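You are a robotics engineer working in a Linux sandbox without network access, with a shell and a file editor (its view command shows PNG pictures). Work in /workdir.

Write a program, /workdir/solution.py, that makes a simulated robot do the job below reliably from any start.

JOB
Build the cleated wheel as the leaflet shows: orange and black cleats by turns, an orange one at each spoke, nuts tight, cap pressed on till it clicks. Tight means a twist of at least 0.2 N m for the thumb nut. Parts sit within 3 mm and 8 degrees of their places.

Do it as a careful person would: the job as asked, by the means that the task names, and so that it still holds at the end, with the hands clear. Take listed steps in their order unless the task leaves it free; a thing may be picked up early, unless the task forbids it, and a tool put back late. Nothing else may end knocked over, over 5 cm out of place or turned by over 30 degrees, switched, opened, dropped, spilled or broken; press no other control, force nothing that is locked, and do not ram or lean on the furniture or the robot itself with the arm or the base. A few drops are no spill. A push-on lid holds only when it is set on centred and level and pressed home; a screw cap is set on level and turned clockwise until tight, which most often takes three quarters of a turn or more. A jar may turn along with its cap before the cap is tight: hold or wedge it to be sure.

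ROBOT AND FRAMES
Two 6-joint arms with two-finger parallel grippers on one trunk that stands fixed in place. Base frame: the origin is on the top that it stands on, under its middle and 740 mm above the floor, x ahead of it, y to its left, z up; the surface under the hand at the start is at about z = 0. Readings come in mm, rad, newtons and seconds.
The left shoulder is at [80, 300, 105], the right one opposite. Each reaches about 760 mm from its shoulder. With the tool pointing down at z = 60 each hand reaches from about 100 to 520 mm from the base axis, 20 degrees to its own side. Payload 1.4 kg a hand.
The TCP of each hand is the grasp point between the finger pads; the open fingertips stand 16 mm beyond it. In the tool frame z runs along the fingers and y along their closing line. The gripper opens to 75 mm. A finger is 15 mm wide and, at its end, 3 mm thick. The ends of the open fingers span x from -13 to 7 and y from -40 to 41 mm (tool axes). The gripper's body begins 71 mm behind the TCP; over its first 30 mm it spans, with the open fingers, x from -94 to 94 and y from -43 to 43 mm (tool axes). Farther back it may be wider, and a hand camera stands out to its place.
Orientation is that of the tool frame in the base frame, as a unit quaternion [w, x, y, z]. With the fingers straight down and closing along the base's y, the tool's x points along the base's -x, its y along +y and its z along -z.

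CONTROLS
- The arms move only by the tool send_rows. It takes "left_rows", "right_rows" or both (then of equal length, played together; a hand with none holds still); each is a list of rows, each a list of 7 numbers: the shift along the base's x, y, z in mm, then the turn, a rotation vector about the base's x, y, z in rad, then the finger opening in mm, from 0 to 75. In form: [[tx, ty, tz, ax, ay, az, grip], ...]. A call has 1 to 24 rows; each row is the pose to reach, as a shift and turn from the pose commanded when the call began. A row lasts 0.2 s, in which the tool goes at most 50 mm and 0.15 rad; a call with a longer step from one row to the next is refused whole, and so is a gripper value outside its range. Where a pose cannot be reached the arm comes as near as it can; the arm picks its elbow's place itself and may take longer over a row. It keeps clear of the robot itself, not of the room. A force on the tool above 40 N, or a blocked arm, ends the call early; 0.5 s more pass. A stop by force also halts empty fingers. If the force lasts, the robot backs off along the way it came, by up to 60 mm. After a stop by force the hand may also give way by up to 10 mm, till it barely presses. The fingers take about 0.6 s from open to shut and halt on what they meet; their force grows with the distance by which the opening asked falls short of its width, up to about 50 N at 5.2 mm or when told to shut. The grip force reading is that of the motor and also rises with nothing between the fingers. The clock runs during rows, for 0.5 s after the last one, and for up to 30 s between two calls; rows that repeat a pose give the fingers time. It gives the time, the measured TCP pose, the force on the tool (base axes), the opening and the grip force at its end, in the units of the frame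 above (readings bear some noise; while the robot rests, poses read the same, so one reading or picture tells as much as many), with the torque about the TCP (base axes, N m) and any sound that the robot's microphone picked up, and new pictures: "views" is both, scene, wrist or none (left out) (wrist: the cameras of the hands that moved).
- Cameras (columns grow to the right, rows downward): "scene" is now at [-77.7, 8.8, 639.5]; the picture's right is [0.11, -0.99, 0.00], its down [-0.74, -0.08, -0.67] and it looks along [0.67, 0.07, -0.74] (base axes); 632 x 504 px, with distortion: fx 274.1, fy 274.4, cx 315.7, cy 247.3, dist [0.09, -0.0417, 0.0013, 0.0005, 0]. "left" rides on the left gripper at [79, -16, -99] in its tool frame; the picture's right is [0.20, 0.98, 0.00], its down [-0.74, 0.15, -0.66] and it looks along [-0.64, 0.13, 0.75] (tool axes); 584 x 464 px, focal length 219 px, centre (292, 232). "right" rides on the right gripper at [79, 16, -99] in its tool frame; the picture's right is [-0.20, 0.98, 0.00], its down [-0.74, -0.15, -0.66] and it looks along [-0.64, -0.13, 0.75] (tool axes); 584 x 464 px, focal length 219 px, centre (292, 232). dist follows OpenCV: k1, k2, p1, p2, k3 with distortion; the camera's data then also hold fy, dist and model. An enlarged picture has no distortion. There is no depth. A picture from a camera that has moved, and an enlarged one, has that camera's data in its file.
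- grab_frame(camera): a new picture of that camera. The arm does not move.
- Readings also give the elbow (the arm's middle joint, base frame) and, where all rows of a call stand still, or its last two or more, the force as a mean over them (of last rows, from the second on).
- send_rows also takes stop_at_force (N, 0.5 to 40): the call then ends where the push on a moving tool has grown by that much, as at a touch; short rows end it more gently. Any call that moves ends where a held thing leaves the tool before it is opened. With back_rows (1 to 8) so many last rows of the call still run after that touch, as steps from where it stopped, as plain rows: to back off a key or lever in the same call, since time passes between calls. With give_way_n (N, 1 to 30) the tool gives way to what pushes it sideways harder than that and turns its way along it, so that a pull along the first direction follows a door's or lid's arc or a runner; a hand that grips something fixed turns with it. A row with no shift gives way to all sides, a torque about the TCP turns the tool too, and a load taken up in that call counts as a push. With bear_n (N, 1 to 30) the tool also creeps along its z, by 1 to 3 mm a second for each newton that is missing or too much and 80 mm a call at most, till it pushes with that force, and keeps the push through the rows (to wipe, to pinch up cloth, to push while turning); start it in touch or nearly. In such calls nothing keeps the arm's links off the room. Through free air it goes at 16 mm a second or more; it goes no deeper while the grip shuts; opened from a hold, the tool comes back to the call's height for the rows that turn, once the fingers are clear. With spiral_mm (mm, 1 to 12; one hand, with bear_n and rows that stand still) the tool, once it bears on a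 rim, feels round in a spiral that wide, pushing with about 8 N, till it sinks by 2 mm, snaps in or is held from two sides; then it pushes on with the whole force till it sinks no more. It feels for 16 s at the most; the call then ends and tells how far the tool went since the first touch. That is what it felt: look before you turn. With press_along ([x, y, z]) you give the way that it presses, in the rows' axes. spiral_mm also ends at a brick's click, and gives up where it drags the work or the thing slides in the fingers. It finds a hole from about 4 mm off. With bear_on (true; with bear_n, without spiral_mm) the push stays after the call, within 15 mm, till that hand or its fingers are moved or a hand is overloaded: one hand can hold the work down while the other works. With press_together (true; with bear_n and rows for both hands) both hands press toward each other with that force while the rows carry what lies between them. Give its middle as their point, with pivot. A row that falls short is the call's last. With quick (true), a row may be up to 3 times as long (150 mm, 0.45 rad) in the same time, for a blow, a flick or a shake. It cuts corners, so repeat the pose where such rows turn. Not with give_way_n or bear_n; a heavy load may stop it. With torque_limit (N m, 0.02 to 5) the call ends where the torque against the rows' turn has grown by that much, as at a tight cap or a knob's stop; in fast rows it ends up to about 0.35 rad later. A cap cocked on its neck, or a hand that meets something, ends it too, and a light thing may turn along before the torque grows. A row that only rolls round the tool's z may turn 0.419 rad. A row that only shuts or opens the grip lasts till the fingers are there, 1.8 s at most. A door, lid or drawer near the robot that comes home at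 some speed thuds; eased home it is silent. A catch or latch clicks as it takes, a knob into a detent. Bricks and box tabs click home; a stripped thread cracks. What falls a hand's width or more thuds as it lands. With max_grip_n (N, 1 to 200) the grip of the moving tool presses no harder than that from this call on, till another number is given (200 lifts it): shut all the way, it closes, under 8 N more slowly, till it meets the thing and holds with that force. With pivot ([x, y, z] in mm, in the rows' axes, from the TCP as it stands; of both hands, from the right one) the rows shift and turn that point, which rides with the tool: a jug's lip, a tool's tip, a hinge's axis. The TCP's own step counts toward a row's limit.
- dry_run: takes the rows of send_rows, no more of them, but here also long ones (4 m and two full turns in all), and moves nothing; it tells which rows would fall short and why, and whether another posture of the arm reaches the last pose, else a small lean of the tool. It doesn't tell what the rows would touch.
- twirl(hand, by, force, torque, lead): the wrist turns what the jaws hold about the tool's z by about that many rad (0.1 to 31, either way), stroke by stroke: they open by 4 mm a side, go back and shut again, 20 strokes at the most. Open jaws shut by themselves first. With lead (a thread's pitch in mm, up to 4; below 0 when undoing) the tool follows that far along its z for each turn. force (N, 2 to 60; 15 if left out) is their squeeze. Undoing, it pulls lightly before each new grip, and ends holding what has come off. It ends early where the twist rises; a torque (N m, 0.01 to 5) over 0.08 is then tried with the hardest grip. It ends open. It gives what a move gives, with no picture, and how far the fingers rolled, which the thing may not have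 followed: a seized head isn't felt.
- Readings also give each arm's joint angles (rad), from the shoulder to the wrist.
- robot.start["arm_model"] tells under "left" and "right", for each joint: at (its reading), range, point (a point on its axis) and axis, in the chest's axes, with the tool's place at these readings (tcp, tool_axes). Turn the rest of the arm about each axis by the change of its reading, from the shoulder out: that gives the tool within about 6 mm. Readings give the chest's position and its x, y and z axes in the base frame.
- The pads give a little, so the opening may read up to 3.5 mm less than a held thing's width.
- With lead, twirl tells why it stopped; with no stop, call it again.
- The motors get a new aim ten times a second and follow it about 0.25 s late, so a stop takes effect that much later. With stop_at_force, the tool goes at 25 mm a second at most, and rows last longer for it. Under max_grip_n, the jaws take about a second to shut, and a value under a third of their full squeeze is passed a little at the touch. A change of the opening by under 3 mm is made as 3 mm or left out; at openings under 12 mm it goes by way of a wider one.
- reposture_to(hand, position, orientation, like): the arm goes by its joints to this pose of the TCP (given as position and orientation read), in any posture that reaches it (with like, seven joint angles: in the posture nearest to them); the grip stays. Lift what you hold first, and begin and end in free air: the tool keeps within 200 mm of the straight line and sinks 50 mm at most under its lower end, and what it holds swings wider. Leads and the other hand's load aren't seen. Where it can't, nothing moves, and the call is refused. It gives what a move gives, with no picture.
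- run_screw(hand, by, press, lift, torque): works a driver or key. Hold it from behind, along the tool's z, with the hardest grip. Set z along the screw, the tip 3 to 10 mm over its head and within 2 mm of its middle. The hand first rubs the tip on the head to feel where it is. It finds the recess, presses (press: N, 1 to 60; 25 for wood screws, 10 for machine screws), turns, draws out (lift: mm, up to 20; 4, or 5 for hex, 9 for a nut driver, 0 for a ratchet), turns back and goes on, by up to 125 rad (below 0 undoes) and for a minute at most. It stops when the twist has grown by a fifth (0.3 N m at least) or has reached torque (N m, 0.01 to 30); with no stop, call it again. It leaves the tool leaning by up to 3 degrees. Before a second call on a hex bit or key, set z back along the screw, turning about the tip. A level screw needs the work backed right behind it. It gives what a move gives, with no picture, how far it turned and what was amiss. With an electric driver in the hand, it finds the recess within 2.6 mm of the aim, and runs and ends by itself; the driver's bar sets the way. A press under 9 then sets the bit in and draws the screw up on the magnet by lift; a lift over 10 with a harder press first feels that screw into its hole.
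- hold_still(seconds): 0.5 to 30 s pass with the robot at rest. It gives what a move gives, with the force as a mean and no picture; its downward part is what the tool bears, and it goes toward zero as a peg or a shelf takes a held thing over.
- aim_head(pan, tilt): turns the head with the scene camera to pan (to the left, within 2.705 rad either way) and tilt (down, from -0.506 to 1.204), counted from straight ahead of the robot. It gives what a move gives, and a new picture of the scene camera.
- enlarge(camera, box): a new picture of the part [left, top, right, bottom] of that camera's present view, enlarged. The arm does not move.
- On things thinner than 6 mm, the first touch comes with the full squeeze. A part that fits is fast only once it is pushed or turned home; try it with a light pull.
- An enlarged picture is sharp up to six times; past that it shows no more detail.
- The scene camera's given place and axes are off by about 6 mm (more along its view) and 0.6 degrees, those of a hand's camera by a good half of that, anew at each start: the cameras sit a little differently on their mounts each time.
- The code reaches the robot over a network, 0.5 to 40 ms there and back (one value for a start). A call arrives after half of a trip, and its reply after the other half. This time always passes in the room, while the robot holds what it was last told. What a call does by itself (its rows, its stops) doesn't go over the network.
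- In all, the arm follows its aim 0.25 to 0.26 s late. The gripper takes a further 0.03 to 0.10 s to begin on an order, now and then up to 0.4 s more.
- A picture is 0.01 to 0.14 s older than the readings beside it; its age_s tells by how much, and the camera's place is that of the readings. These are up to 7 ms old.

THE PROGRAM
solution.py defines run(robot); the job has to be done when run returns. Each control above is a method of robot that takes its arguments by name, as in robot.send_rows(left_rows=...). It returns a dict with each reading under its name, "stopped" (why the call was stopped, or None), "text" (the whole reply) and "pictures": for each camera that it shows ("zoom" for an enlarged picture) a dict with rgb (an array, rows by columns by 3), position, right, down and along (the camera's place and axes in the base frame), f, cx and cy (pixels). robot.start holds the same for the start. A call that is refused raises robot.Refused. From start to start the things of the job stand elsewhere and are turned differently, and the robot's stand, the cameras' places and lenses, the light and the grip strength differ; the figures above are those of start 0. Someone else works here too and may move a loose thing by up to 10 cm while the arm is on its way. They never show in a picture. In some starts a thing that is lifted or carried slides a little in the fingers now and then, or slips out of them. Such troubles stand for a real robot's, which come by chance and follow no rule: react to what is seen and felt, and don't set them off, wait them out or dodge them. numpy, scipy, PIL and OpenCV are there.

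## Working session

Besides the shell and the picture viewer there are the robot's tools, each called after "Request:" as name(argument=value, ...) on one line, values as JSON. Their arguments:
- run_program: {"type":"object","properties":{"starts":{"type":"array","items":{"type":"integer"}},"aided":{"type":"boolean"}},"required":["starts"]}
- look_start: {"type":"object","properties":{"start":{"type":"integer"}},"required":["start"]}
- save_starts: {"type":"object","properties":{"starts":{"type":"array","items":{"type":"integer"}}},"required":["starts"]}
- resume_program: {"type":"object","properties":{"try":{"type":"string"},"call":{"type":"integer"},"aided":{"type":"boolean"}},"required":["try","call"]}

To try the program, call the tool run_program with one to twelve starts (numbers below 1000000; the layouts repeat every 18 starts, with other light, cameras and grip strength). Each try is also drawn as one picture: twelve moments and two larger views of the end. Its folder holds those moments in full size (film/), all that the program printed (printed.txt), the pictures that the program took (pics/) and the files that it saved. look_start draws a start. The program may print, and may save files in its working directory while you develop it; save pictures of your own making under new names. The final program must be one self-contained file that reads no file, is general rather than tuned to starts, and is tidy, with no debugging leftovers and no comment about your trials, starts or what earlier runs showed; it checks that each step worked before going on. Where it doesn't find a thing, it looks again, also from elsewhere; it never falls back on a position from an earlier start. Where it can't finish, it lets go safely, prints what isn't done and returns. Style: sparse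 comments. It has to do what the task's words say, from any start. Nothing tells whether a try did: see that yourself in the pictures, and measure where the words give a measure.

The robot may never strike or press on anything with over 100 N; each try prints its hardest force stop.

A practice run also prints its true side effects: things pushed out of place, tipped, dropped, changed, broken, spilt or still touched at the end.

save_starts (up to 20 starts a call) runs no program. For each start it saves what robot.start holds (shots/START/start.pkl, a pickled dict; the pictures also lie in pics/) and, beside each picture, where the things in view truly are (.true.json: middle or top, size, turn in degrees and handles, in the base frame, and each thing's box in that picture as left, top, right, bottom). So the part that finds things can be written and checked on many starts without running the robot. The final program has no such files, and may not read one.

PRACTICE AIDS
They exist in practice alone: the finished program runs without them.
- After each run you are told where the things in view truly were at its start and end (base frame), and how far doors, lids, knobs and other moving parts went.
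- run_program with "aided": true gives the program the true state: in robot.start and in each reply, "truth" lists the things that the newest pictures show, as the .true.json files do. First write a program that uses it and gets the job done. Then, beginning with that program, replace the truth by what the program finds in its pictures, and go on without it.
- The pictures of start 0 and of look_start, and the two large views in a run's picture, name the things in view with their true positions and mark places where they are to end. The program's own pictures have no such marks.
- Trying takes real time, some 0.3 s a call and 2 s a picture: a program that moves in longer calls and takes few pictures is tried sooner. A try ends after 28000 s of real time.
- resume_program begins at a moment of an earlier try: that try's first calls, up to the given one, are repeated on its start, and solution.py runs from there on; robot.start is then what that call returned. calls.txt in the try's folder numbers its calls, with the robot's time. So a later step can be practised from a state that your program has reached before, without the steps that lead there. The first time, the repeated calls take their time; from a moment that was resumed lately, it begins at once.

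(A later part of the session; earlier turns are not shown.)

```bash
cd /workdir && ls && wc -l p/*.py tools/*.py && cat p/1_geometry.py p/2_shapes.py
```

```text
p
pics
runs
shots
solution.py
src
start0
tmp
tools
   89 p/1_geometry.py
  293 p/2_shapes.py
  162 p/3_vision.py
   99 p/4_belief.py
  180 p/5_arm.py
  167 p/6_scene.py
  137 p/7_paths.py
  124 p/8_job.py
   79 tools/dbg.py
   50 tools/dims.py
    6 tools/load.py
   15 tools/mont.py
    4 tools/ov.py
   20 tools/rect.py
    9 tools/sub.py
 1434 total
"""Builds the cleated wheel: drum, orange cleats, black cleats, clamp plate, thumb nuts, bearing, cap.

Lengths are in mm, angles in rad, poses are 4 x 4 matrices. One Kalman filter holds the errors of the arms and
cameras and the poses of the parts; it is fed by fitting the parts' edges to the pictures.
"""
import itertools

import cv2
import numpy as np
from numpy.linalg import inv, norm, solve
from scipy.optimize import linear_sum_assignment
from scipy.spatial.transform import Rotation

cv2.setNumThreads(1)
X, Y, Z = np.eye(3)
RANDOM = np.random.default_rng(0)


class Trouble(Exception):
    """A step did not go as planned."""


# ---------------------------------------------------------------- geometry

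def rot(v):
    v = np.array(v, float)
    return Rotation.from_rotvec(v.reshape(-1, 3)).as_matrix().reshape(*v.shape, 3)


def rotvec(R):
    return Rotation.from_matrix(R.reshape(-1, 3, 3)).as_rotvec().reshape(R.shape[:-1])


def pose(R, p):
    T = np.zeros((*np.broadcast_shapes(np.shape(R)[:-2], np.shape(p)[:-1]), 4, 4))
    T[..., :3, :3], T[..., :3, 3], T[..., 3, 3] = R, p, 1
    return T


def shift(p):
    return pose(np.eye(3), p)


def up(z):
    return shift(np.multiply.outer(z, Z))


def turn(axis, angle):
    return pose(rot(np.multiply.outer(angle, axis)), (0, 0, 0))


def twist(x):
    return pose(rot(x[..., 3:]), x[..., :3])


def untwist(T):
    return np.concatenate([T[..., :3, 3], rotvec(T[..., :3, :3])], -1)


def apply(T, P):
    return np.asarray(P, float) @ T[..., :3, :3].swapaxes(-1, -2) + T[..., None, :3, 3]


def unit(v):
    return v / np.maximum(norm(v, axis=-1, keepdims=True), 1e-9)


def polar(r, angle):
    return np.stack([r * np.cos(angle), r * np.sin(angle)], -1)


def angles(n):
    return np.arange(n) * 2 * np.pi / n


def circle(r, n=24):
    return polar(r, angles(n))


def turned(points, angle):
    return np.array(points) @ rot(Z * angle)[:2, :2].T


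def box(x, y):
    return np.array([(-x, -y), (x, -y), (x, y), (-x, y), (-x, -y)])


def lattice(*axes):
    return np.array(list(itertools.product(*axes)), float)
# ---------------------------------------------------------------- the parts

CELL = 0.25
THIRDS = np.radians([30, 150, 270])
STUDS = polar(48, THIRDS)
POCKETS = lattice((-75, -25, 25, 75), (-50, 0, 50))
DISC_TOP, STUD_TOP, SPINDLE_TOP = 34.0, 100.5, 119.5


class Shape:
    """A kind of part: edges to fit, a height field that hides them, colours to find it by, solids to keep clear of."""

    def __init__(self, name, reach, pitch, middle=(0, 0, 0), period=0.0):
        self.name, self.reach, self.pitch, self.period = name, reach, pitch, period
        self.middle = np.array(middle, float)
        axis = np.arange(-reach, reach + CELL, CELL, dtype='f4')
        self.x, self.y = axis[:, None], axis[None]
        self.low = np.full((len(axis), len(axis)), 1e3, 'f4')
        self.high = -self.low
        self.span = (0, 0)
        self.edges = np.zeros((0, 7))
        self.tubes, self.fillets, self.colours, self.solids = [], [], [], []
        self.grips, self.widths, self.costs = np.zeros((0, 4, 4)), np.zeros(0), np.zeros(0)

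    def fill(self, mask, low, high):
        mask = cv2.erode(mask.astype('u1'), np.ones((3, 3), 'u1'), borderValue=0) > 0
        self.low = np.where(mask, np.minimum(self.low, low + CELL), self.low).astype('f4')
        self.high = np.where(mask, np.maximum(self.high, high - CELL), self.high).astype('f4')
        self.span = (self.low.min(), self.high.max())

    def within(self, r, at=(0, 0)):
        return np.hypot(self.x - at[0], self.y - at[1]) < r

    def inside(self, outline):
        corners = np.round((np.array(outline)[:, ::-1] + self.reach) / CELL).astype('i4')
        return cv2.fillPoly(np.zeros(self.low.shape, 'u1'), [corners], 1) > 0

    def add(self, P, D, bright):
        """bright is 1 or -1 where the picture is brighter left or right of the edge, seen from above."""
        self.edges = np.vstack([self.edges, np.c_[P, np.broadcast_to(D, P.shape), np.full(len(P), bright)]])

    def line(self, a, b, bright=0):
        a, b = np.array(a, float), np.array(b, float)
        length = norm(b - a)
        n = max(1, int(length / self.pitch + 0.37))
        trim = min(0.6 / length, 0.4)
        self.add(a + np.outer(trim + (1 - 2 * trim) * (np.arange(n) + 0.5) / n, b - a), unit(b - a), bright)

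    def outline(self, corners, z, bright=0):
        for a, b in zip(corners[:-1], corners[1:]):
            self.line((*a, z), (*b, z), bright)

    def ring(self, r, z, at=(0, 0), bright=0):
        a = angles(max(10, int(2 * np.pi * r / self.pitch)))
        self.add(np.c_[polar(r, a) + at, 0 * a + z], np.c_[-np.sin(a), np.cos(a), 0 * a], bright)

    def tube(self, r, low, high, at=(0, 0)):
        n = max(1, int((high - low) / self.pitch + 0.37))
        self.tubes += [(*at, low + (high - low) * (i + 0.5) / n, r) for i in range(n)]

    def fillet(self, a, b, normal, other, r):
        """The edge from a to b between two faces, rounded off with radius r."""
        a, b, n = np.array(a), np.array(b), max(1, int(norm(np.subtract(b, a)) / self.pitch - 0.5))
        inset = r * (normal + other) / (1 + normal @ other)
        self.fillets += [(*(a + (b - a) * (i + 1) / (n + 1) - inset), *unit(b - a), *(inset / r), r) for i in range(n)]

    def solid(self, low, high, r=0, half=(0, 0), at=(0, 0), lean=0.0):
        self.solids.append((turn(Y, lean) @ shift((*at, (low + high) / 2)), (*half, (high - low) / 2, r)))

    def grip(self, point, width, yaws, tilts, pad=10, cost=0.0):
        """Tool poses that put the pads, at pad mm beyond the TCP, on either side of the point."""
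        yaw, tilt = lattice(yaws, np.radians(tilts)).T
        self.grips = np.vstack([self.grips, shift(point) @ turn(Z, yaw) @ turn(Y, np.pi - tilt) @ up(-pad)])
        self.widths = np.r_[self.widths, 0 * yaw + width]
        self.costs = np.r_[self.costs, cost + 4 * tilt ** 2 + abs(tilt)]

    def samples(self, eye):
        """Points, directions and polarities of the edges as they look from the eye."""
        tubes, fillets = np.reshape(self.tubes, (-1, 4)), np.reshape(self.fillets, (-1, 10))
        out = eye[:2] - tubes[:, :2]
        toward = np.arctan2(out[:, 1], out[:, 0])
        swing = np.arccos(np.minimum(tubes[:, 3] / norm(out, axis=1), 1))
        rest = np.tile([0, 0, 1, 0], (len(tubes), 1))
        sides = [np.c_[tubes[:, :2] + polar(tubes[:, 3], toward + s * swing), tubes[:, 2], rest] for s in (1, -1)]
        axis, along, corner, r = np.split(fillets, (3, 6, 9), axis=1)
        grazing = unit(np.cross(along, axis - eye))
        lean = (grazing * corner).sum(1, keepdims=True)
        crest = np.where(abs(lean) > 1, grazing * np.sign(lean), unit(corner))
        return np.vstack([self.edges, *sides, np.c_[axis + r * crest, along, 0 * r]])

    def holds(self, P):
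        i = np.clip(((P[..., :2] + self.reach) / CELL + 0.5).astype(int), 0, len(self.x) - 1)
        return (P[..., 2] > self.low[i[..., 0], i[..., 1]]) & (P[..., 2] < self.high[i[..., 0], i[..., 1]])

    def hides(self, P, eye):
        ray = unit(eye - P) + 1e-9
        bounds = np.array([[-self.reach, -self.reach, self.span[0]], [self.reach, self.reach, self.span[1]]])
        cuts = (bounds[:, None] - P) / ray
        near = np.maximum(cuts.min(0).max(1), 0.6)
        far = np.minimum(cuts.max(0).min(1), norm(eye - P, axis=1))
        hidden = far > near
        t = near[hidden, None] + np.outer((far - near)[hidden], np.linspace(0, 1, 60) ** 1.4)
        hidden[hidden] = self.holds(P[hidden, None] + t[..., None] * ray[hidden, None]).any(1)
        return hidden

    def corners(self):
        """Points round the upper and lower rims of the solids."""
        rims = []
        for T, (x, y, z, r) in self.solids:
            rim = circle(r, 16 if r > 30 else 8) if r else box(x, y)[:4]
            rims += [apply(T, np.c_[rim, np.full(len(rim), h)]) for h in (-z, z)]
        return np.vstack(rims)


def stand_shape():
    s = Shape('stand', 76, 3, (0, 0, 50), 2 * np.pi)
    s.outline(box(69.6, 69.6), 7.9)
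    s.outline(box(69.6, 69.6), 1)
    s.fill(s.inside(box(69.6, 69.6)), 0, 7.9)
    for bolt in box(59.07, 59.07)[:4]:
        s.outline(polar(5.3, np.radians(np.arange(30, 391, 60))) + bolt, 10.2, 1)
    s.ring(75.7, DISC_TOP, bright=1)
    s.ring(75.8, 29)
    s.fill(s.within(75.7), 29, DISC_TOP)
    s.ring(19, 77.5)
    s.ring(17, 79.5)
    s.fill(s.within(17), 0, 79.5)
    s.pitch = 2
    posts = [(19, DISC_TOP, 77.5, (0, 0)), (4.9, 79.5, SPINDLE_TOP - 1.5, (0, 0))]
    for r, low, high, at in posts + [(3, DISC_TOP, STUD_TOP - 1.5, at) for at in STUDS]:
        s.ring(r, low, at)
        s.tube(r, low, high, at)
        s.fill(s.within(r, at), 0, high)
        s.solid(0, high + 2, r, at=at)
    s.ring(3.9, SPINDLE_TOP)
    for at in STUDS:
        s.ring(1.87, STUD_TOP, at)
    s.solid(0, 10, half=(70, 70))
    s.solid(0, DISC_TOP, 76)
    s.colours = [('pale', 34, np.vstack([circle(35), circle(62)])), ('not pale', 34, circle(88)),
                 ('blue', 8, np.vstack([box(66, 50)[:4], box(50, 66)[:4], box(66, 66)[:4]]))]
    return s


def drum_shape():
    s = Shape('drum', 76, 3.5, (0, 0, 23), 2 * np.pi / 3)
    half = np.array([(65.4, 6.38), (70.7, 6.38), (70.7, 3.43)])
    arc = polar(74.93, np.linspace(0.0458, np.pi / 6 - 0.0458, 5))
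    segment = np.vstack([half, arc, turned(half[::-1] * (1, -1), np.pi / 6)])
    wall = s.within(65.7) & ~s.within(61.85) | s.within(26) & ~s.within(19.45)
    for a in angles(12):
        outline = turned(segment, a)
        wall |= s.inside(outline)
        s.outline(outline, 46, 1)
        s.outline(turned([(65.4, -4), (65.4, 4)], a), 46, 1)
        s.outline(outline[3:8], 0)
        for corner in outline[[3, 7]]:
            s.line((*corner, 3), (*corner, 43))
        s.solids.append((turn(Z, a) @ shift((68, 0, 23)), (7, 20, 23, 0)))
    s.fill(wall, 0, 46)
    s.ring(61.85, 46, bright=-1)
    s.ring(26, 45.7, bright=1)
    s.ring(19.45, 45.7, bright=-1)
    s.pitch = 2
    for a, at in zip(THIRDS, STUDS):
        s.ring(3.4, 27.7, at, -1)
        s.ring(8, 27.7, at, 1)
        for side in ([(27, -3), (40, -3)], [(40, 3), (27, 3)]):
            s.outline(turned(side, a), 27.7, 1)
        s.fill((s.within(8, at) | s.inside(turned(box(19, 3) + (44, 0), a))) & ~s.within(3.4, at), 0, 27.7)
    s.solid(0, 46, 26)
    s.solid(0, 28, 62)
    s.colours = [('pale', 46, circle(68)), ('pale', 46, circle(22)), ('not pale', 46, circle(92)),
                 ('not pale', 40, np.vstack([polar(40, THIRDS + a) for a in (0.7, 1.05, 1.4)]))]
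    s.grip((0, 0, 40), 52, angles(36), (0, 10, 20, 28, 35), pad=8)
    return s


def cleat_shape(name, length, colour, head=6, t=4, neck=3, n=10, w=7, tip=3.5, r=0.8, h=45):
    s = Shape(name, 26, 1.5, (length / 2, 0, 22.5), 2 * np.pi)
    half = np.array([(0, -head), (t, -head), (t, -neck), (n, -neck), (n, -w), (length, -tip)])
    outline = np.vstack([half, half[::-1] * (1, -1), half[:1]])
    faces = unit(np.cross(np.c_[np.diff(outline, axis=0), np.zeros(12)], Z))
    for a, b, face in zip(outline, outline[1:], faces):
        s.fillet((*a, h), (*b, h), face, Z, r)
        s.fillet((*a, 0), (*b, 0), face, -Z, r)
    s.pitch = 2.5
    for k in (0, 1, 4, 5, 6, 7, 10, 11):
        s.fillet((*outline[k], 0), (*outline[k], h), faces[k - 1], faces[k], r)
    s.fill(cv2.erode(s.inside(outline).astype('u1'), None), 0.2, 44.8)
    s.solid(0, 45, half=(length / 2, 7), at=(length / 2, 0))
    s.colours = [(colour, 45, [(2, -3), (2, 3), (7, 0), (13, -3), (13, 3), (length - 3, 0)])]
    s.grip((10, 0, 37), 14, (0, np.pi), range(-20, 41, 10))
    s.grip((length / 2, 0, 37), length, (-np.pi / 2, np.pi / 2), range(-20, 41, 10))
    return s


def rack_shape():
    s = Shape('cleat holder', 103, 4, (0, 0, 10), 2 * np.pi)
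    s.outline(box(99.6, 74.8), 4)
    s.solid(0, 4, half=(100, 75))
    for at in POCKETS:
        outer, inner = box(15.9, 10.9) + at, box(13.5, 8) + at
        s.outline(outer, 12.7, 1)
        s.outline(inner, 12.7, -1)
        s.fill(s.inside(outer) & ~s.inside(inner), 4, 12.7)
    s.solid(0, 13, half=(91, 61))
    s.colours = [('orange', 38, POCKETS[:6]), ('dark', 38, POCKETS[6:]),
                 ('not table', 4, lattice((-94, -50, 0, 50, 94), (-68, -25, 25, 68))),
                 ('not dark', 4, lattice((-50, 0, 50), (-68, -25, 25, 68)))]
    return s


def plate_shape():
    s = Shape('clamp plate', 77, 3, (0, 0, 4), 2 * np.pi / 3)
    disc = s.within(76) & ~s.within(14.43)
    for r, z in ((76, 4), (76, 0.3), (18.9, 15.5), (14.43, 15.5), (14.43, 0.3)):
        s.ring(r, z)
    windows = polar(-45.7, THIRDS)
    for r, at in [(14.15, at) for at in windows] + [(3.7, at) for at in STUDS]:
        s.ring(r, 4, at)
        s.ring(r, 0.3, at)
        disc &= ~s.within(r, at)
    s.fill(disc, 0, 4)
    s.fill(disc & s.within(18.9), 0, 15.5)
    s.solid(0, 4, 76)
    s.solid(0, 16, 19)
    s.colours = [('blue', 4, circle(68)), ('blue', 4, circle(27)), ('not blue', 4, circle(86)),
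                 ('not blue', 4, np.vstack([circle(7, 6) + at for at in windows]))]
    s.grip((0, 0, 11.5), 38, angles(36), (0, 10, 20, 28, 35, 42), pad=11)
    return s


def round_shape(name, steps, rings, colours, pitch=1.5):
    """A turned part from its steps (radius, low, high) and the rings (radius, height, bright) that show on it."""
    s = Shape(name, steps[-1][0] + 1, pitch, (0, 0, steps[-1][2] / 2))
    for r, low, high in steps:
        s.tube(r, low + 1, high - 1)
        s.fill(s.within(r), low, high - 1)
        s.solid(low, high, r)
    for r, z, bright in rings:
        s.ring(r, z, bright=bright)
    s.colours = colours
    return s


def leaflet_shape():
    s = Shape('leaflet', 1, 1, period=2 * np.pi)
    s.solid(0, 300, half=(3, 212), lean=0.52)
    s.solid(0, 200, half=(50, 212), at=(165, 0))
    across = np.linspace(-200, 200, 21)
    s.colours = [('pale', 8, lattice([5], across)), ('pale', 100, lattice([57], across)),
                 ('table', 0, lattice([-12], across)), ('not pale', 8, lattice([0, 15], (-235, -225, 225, 235)))]
    return s


def finger_shape():
    """In these axes x is the tool's x, y runs along the finger and z out from its pad."""
    s = Shape('finger', 72, 2)
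    inner = [(5.9, 14.1), (-5, 13.9), (-20, 0.4), (-35, -17.9), (-47.3, -32.2), (-55.2, -42.3)]
    inner = [(x, y, 0.046 * (12.5 - y)) for x, y in inner]
    outer = [inner[0], (5.8, 14.1, 2.9), (5.5, -12.4, 7.8), (6, -49.1, 22.7)]
    for a, b in [*zip(inner, inner[1:]), *zip(outer, outer[1:])]:
        s.line(a, b)
    face = s.inside([corner[:2] for corner in inner] + [(-60, -70), (6, -70)])
    s.fill(face, 0.046 * (12.5 - s.y), np.interp(s.y, (-49, -12.4, 14), (22.7, 7.8, 2.9)))
    return s


def mount_shape():
    s = Shape('robot', 1, 1)
    s.solid(0, 30, 52)
    s.solid(0, 700, 36)
    for y in (-300, 300):
        s.solid(0, 10, half=(40, 102), at=(60, y))
        s.solid(0, 140, 48, at=(60, y))
    return s


STAND, DRUM, RACK, PLATE = stand_shape(), drum_shape(), rack_shape(), plate_shape()
LEAFLET, FINGER, MOUNT = leaflet_shape(), finger_shape(), mount_shape()
ORANGE, BLACK = cleat_shape('orange cleat', 25, 'orange'), cleat_shape('black cleat', 19, 'dark')
NUT = round_shape('thumb nut', [(7.8, 0, 16), (12.8, 15, 25)],
                  [(12.35, 25, 0), (3.1, 25, 0), (12.8, 15, 0), (7.8, 0.5, 0)],
                  [('brass', 24, circle(8)), ('not brass', 24, circle(32))])
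BEARING = round_shape('bearing', [(14, 0, 13), (18, 12.5, 22)],
                      [(18, 21, 0), (13.4, 22, -1), (8, 22, 1), (5.3, 21, -1), (18, 12.5, 0), (14, 0.5, 0)],
                      [('drab', 22, np.vstack([circle(7), circle(11), circle(14)])), ('table', 16, circle(36))], 2)
CAP = round_shape('cap', [(13, 0, 16)], [(10.2, 16, 0), (13, 12.3, 0), (13, 0.5, 0)],
                  [('red', 15, circle(7)), ('not red', 15, circle(30))])
NUT.grip((0, 0, 20), 26, angles(24), [0])
BEARING.grip((0, 0, 18), 36, angles(24), (0, 10, 20, 28, 35, 42), pad=11)
CAP.grip((0, 0, 8), 26, angles(24), (0, 10, 20, 28, 35))
```

```bash
cd /workdir && cat p/3_vision.py p/4_belief.py
```

```text
# ---------------------------------------------------------------- pictures

TABLE_COLOUR = (110, 140, 132)
GRID_STEP = 4
GRID = np.stack(np.meshgrid(np.arange(-500, 900, GRID_STEP), np.arange(-900, 900, GRID_STEP), 0, indexing='ij'), -1)[:, :, 0]


class View:
    """A picture without distortion, and its pinhole. gain evens out the camera's brightness and colour cast."""

    def __init__(self, picture, gain=None):
        rgb = np.ascontiguousarray(picture['rgb'], 'u1')
        self.f = float(picture['f'])
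        self.centre = np.array([picture['cx'], picture['cy']]) - 0.5
        self.size = np.array(rgb.shape[1::-1])
        self.lens = np.array([[self.f, 0, self.centre[0]], [0, self.f, self.centre[1]], [0, 0, 1]])
        self.distortion = np.array(picture.get('dist', np.zeros(5)), float)
        if self.distortion.any():
            rgb = cv2.undistort(rgb, self.lens, self.distortion)
        if gain is None:
            red, green, blue = rgb.transpose(2, 0, 1)
            table = rgb[(green > 1.1 * red) & (green > 0.9 * blue) & (green > 50)]
            gain = TABLE_COLOUR / np.median(table, 0) if len(table) > 500 else np.ones(3)
        self.gain = gain
        self.rgb = (rgb * gain).astype('f4')
        u, _, v = np.linalg.svd(np.array([picture['right'], picture['down'], picture['along']]).T)
        self.given = pose(u @ v, picture['position'])
        self.tone = np.sqrt(self.rgb + 10) * 10
        self.blurs, self.maps, self.masks = {}, {}, {}

    def pixel(self, P):
        return self.f * P[..., :2] / np.maximum(P[..., 2:], 1.0) + self.centre

    def shows(self, P, margin=4):
        uv = self.pixel(P)
        return (P[..., 2] > 1) & (uv > margin).all(-1) & (uv < self.size - 1 - margin).all(-1)

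    def blurred(self, sigma):
        if sigma not in self.blurs:
            self.blurs[sigma] = cv2.GaussianBlur(self.tone, (0, 0), sigma)
        return self.blurs[sigma]

    def mask(self, colour):
        if not self.masks:
            h, s, v = cv2.split(cv2.cvtColor(cv2.GaussianBlur(self.rgb, (0, 0), 0.6), cv2.COLOR_RGB2HSV))
            table = (abs(h - 160) < 32) & (s > 0.08) & (s < 0.42) & (v > 55)
            self.masks = {'table': table,
                          'orange': (abs(h - 22) < 10) & (s > 0.5) & (v > 55),
                          'brass': (abs(h - 51) < 19) & (s > 0.5) & (v > 45),
                          'red': (abs(h - 178) > 166) & (s > 0.5) & (v > 55),
                          'blue': (abs(h - 218) < 22) & (s > 0.22) & (v > 30),
                          'pale': (s < 0.36) & (v > 115) & ((h < 90) | (s < 0.06)),
                          'dark': v < 68,
                          'drab': ~table & ((s < 0.4) | (v < 45))}
        return ~self.masks[colour[4:]] if colour.startswith('not ') else self.masks[colour]

    def steps(self, uv, normal, bright, span):
        """The four best steps of colour on each sample's normal: offsets in pixels and strengths up to 1."""
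        stride = int(2 ** np.clip(np.floor(np.log2(span / 10)), 0, 3))
        n = int(span / stride) + 3
        s = np.arange(-n, n + 1) * stride
        line = uv[:, None] + s[:, None] * normal[:, None]
        side = stride * normal[:, None, ::-1] * (1, -1)
        lines = [cv2.remap(self.blurred(0.7 * stride), (line + k * side).astype('f4'), None, cv2.INTER_LINEAR,
                           borderMode=cv2.BORDER_REPLICATE) for k in range(-2, 3)]
        profile = sum(lines) / 5
        slope = profile[:, 2:] - profile[:, :-2]
        size = norm(slope, axis=2)
        a, b, c = size[:, :-2], size[:, 1:-1], size[:, 2:]
        good = (b > a) & (b >= c) & (bright[:, None] * slope[:, 1:-1].sum(2) >= 0)
        good &= norm((lines[3] - lines[1])[:, 2:-2], axis=2) < 0.5 * b + 1.5
        offset = s[2:-2] + stride * 0.5 * (a - c) / np.minimum(a - 2 * b + c, -1e-6)
        strength = good * b ** 3 / (b ** 3 + 7.0 ** 3) * (0.6 + 0.4 * np.tanh(b / 30))
        best = np.argsort(-strength, axis=1)[:, :4]
        return np.take_along_axis(offset * good, best, 1), np.take_along_axis(strength, best, 1)

    def edge_maps(self, scale):
        """Nearness to an edge for each of eight directions of its normal, in cells of scale pixels."""
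        if not self.maps:
            gx, gy = (cv2.Sobel(self.blurred(1.2), -1, *way) / 4 for way in ((1, 0), (0, 1)))
            xx, yy, xy = (np.einsum('ijk,ijk->ij', a, b) for a, b in ((gx, gx), (gy, gy), (gx, gy)))
            angle = np.arctan2(2 * xy, xx - yy)
            strength = (xx + yy) ** 1.5 / ((xx + yy) ** 1.5 + 5.0 ** 3)
            self.maps[0] = [(strength * np.maximum(np.cos(angle - float(a)), 0) ** 2).astype('f4') for a in angles(8)]
        if scale not in self.maps:
            cell = np.ones((scale + 1, scale + 1), 'u1')
            maps = np.array([cv2.GaussianBlur(cv2.dilate(m, cell)[::scale, ::scale], (0, 0), 0.8) for m in self.maps[0]])
            self.maps[scale] = maps - 0.5 * maps.mean(0)
        return self.maps[scale]

    def rate(self, edges, poses, blur):
        """How well the edges lie on the picture's, within about blur pixels, at each of many poses."""
        edges = edges[::len(edges) // 200 + 1].astype('f4')
        scale = int(2 ** np.clip(np.round(np.log2(blur)), 1, 4))
        scores = []
        for T in np.array_split(poses.astype('f4'), len(poses) // 500 + 1):
            R = T[:, :3, :3].swapaxes(1, 2)
            P = edges[:, :3] @ R + T[:, None, :3, 3]
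            n = normals(P, edges[:, 3:6] @ R)
            k = np.round(np.arctan2(n[..., 1], n[..., 0]) * 8 / np.pi).astype(int) % 8
            uv = (np.clip(self.pixel(P) + scale / 2, 0, self.size - 1) / scale).astype(int)
            scores.append((self.edge_maps(scale)[k, uv[..., 1], uv[..., 0]] * self.shows(P)).mean(1))
        return np.concatenate(scores)

    def fit(self, edges, T, x, prior, widths):
        """Changes x till the edges at T @ twist(x) lie on the picture's, searching ever narrower widths in mm.

        prior is the information on x about zero. Gives x, the picture's information on it and each edge's support.
        """
        x = np.array(x, float)
        for width in widths:
            near = T @ twist(x + 1e-5 * np.eye(7, 6, -1))
            P = apply(near, edges[:, :3])
            uv, n = self.pixel(P), normals(P[0], edges[:, 3:6] @ near[0, :3, :3].T)
            J = ((uv[1:] - uv[0]) * n).sum(2).T / 1e-5
            sigma = max(width * self.f / max(np.median(P[0, :, 2]), 30), 0.8)
            offset, strength = self.steps(uv[0], n, edges[:, 6], 2.5 * sigma)
            first = x
            for _ in range(4):
                gap = offset - (J @ (x - first))[:, None]
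                w = strength * np.exp(-0.5 * (gap / sigma) ** 2)
                support = w.max(1)
                w = w * w / np.maximum(support[:, None], 1e-9)
                w /= (w.sum(1, keepdims=True) + 0.25) * sigma ** 2 * (1 + len(edges) / 60)
                info = J.T @ (w.sum(1)[:, None] * J)
                x = x + solve(info + prior, J.T @ (w * gap).sum(1) - prior @ x)
        return x, info, support


def normals(P, D):
    """Picture normals of edges given in camera axes, pointing to their left."""
    along = unit(D[..., :2] * P[..., 2:] - P[..., :2] * D[..., 2:])
    return np.stack([along[..., 1], -along[..., 0]], -1)


def overhead(view, camera, mask, z):
    """A mask of the picture as it falls on the level plane at height z."""
    uv = view.pixel(apply(inv(camera), (GRID + z * Z).reshape(-1, 3))).reshape(*GRID.shape[:2], 2)
    return cv2.remap(mask.astype('f4'), np.clip(uv, -9, 9999).astype('f4'), None, cv2.INTER_LINEAR)


def spots(view, camera, shape, open_view, count):
    """The poses on the table at which the picture's colours are most like the shape's, with their scores."""
    layers = [overhead(view, camera, np.where(open_view, view.mask(colour), 0.7 * colour.startswith(('not', 'table'))), z)
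              for colour, z, _ in shape.colours]
    best, best_yaw = np.zeros((2, *GRID.shape[:2]))
    for yaw in np.arange(0, shape.period - 1e-6, np.radians(5)) if shape.period else [0]:
        score = 1
        for layer, (_, _, points) in zip(layers, shape.colours):
            cells = np.round(turned(points, yaw) / GRID_STEP).astype(int)
            half = abs(cells).max()
            kernel = np.zeros((2 * half + 1, 2 * half + 1), 'f4')
            np.add.at(kernel, tuple((cells + half).T), 1 / len(cells))
            score = score * cv2.filter2D(layer, -1, kernel, borderType=cv2.BORDER_CONSTANT)
        best_yaw[score > best] = yaw
        best = np.maximum(best, score)
    found = []
    for _ in range(count):
        i = np.unravel_index(best.argmax(), best.shape)
        found.append((best[i], shift(GRID[i]) @ turn(Z, best_yaw[i])))
        best[norm(GRID - GRID[i], axis=2) < 24] = 0
    return found
# ---------------------------------------------------------------- what is believed

class Belief:
    """The state and covariance of the Kalman filter. Poses are functions of the state."""

    def __init__(self):
        self.x, self.P = np.zeros(0), np.zeros((0, 0))

    def add(self, sigma):
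        block = slice(len(self.x), len(self.x) + len(sigma))
        self.x, self.P = np.pad(self.x, (0, len(sigma))), np.pad(self.P, (0, len(sigma)))
        self.blur(block, sigma)
        return block

    def blur(self, block, sigma):
        self.P[block, block] += np.diag(np.square(sigma))

    def fade(self, block, keep, sigma):
        self.x[block] *= keep
        self.P[block] *= keep
        self.P[:, block] *= keep
        self.blur(block, np.sqrt(1 - keep ** 2) * np.array(sigma))

    def slope(self, function):
        T = function(self.x + 1e-5 * np.eye(len(self.x) + 1, len(self.x), -1))
        return T[0], untwist(inv(T[0]) @ T[1:]).T / 1e-5

    def spread(self, function):
        T, J = self.slope(function)
        return T, J @ self.P @ J.T

    def update(self, function, measured, noise, extra=0):
        before = self.x
        for _ in range(3):
            T, J = self.slope(function)
            gain = solve(J @ self.P @ J.T + noise, J @ self.P).T
            self.x = before + gain @ (untwist(inv(T) @ measured) + extra + J @ (self.x - before))
        rest = np.eye(len(before)) - gain @ J
        self.P = rest @ self.P @ rest.T + gain @ noise @ gain.T


class Frame:
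    """An uncertain pose, in the base frame or riding on a parent."""

    def __init__(self, belief, T, sigma, parent=None):
        self.belief, self.block = belief, belief.add(sigma)
        self.local, self.parent = T, parent

    def at(self, x=None):
        x = self.belief.x if x is None else x
        T = self.local @ twist(x[..., self.block])
        return self.parent.at(x) @ T if self.parent else T

    def seen_from(self, other):
        return lambda x=None: inv(other.at(x)) @ self.at(x)

    def blur(self, sigma):
        self.belief.blur(self.block, sigma)

    def put(self, T, sigma, parent=None):
        self.local, self.parent = T, parent
        self.belief.fade(self.block, 0, sigma)

    def attach(self, parent, sigma):
        belief = self.belief
        self.local, J = belief.slope(self.seen_from(parent) if parent else self.at)
        self.parent = parent
        belief.x[self.block] = 0
        belief.P[self.block] = J @ belief.P
        belief.P[:, self.block] = belief.P @ J.T
        self.blur(sigma)


class Part(Frame):
    def __init__(self, belief, shape):
        super().__init__(belief, np.eye(4), np.zeros(6))
        self.shape, self.found, self.seat = shape, False, None

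    def middle(self):
        return apply(self.at(), self.shape.middle)[0]


class Eye(Frame):
    def __init__(self, robot, belief, name, sigma, arm=None):
        self.robot, self.name = robot, name
        self.first = View(robot.start['pictures'][name])
        super().__init__(belief, inv(arm.at()) @ self.first.given if arm else self.first.given, sigma, arm)

    def whole(self):
        return View(self.robot.grab_frame(camera=self.name)['pictures'][self.name], self.first.gain)

    def zoom(self, point, radius):
        full = self.first
        P = apply(inv(self.at()), point)
        uv = cv2.projectPoints(P, np.zeros(3), np.zeros(3), full.lens, full.distortion)[0].ravel()
        half = full.size / 2 * np.clip(2 * radius * full.f * norm(P) / P[0, 2] ** 2 / full.size[1], 1 / 6, 1)
        uv = np.clip(uv, half, full.size - half)
        reply = self.robot.enlarge(camera=self.name, box=[int(v) for v in np.round([*(uv - half), *(uv + half)])])
        return View(reply['pictures']['zoom'], full.gain)
```

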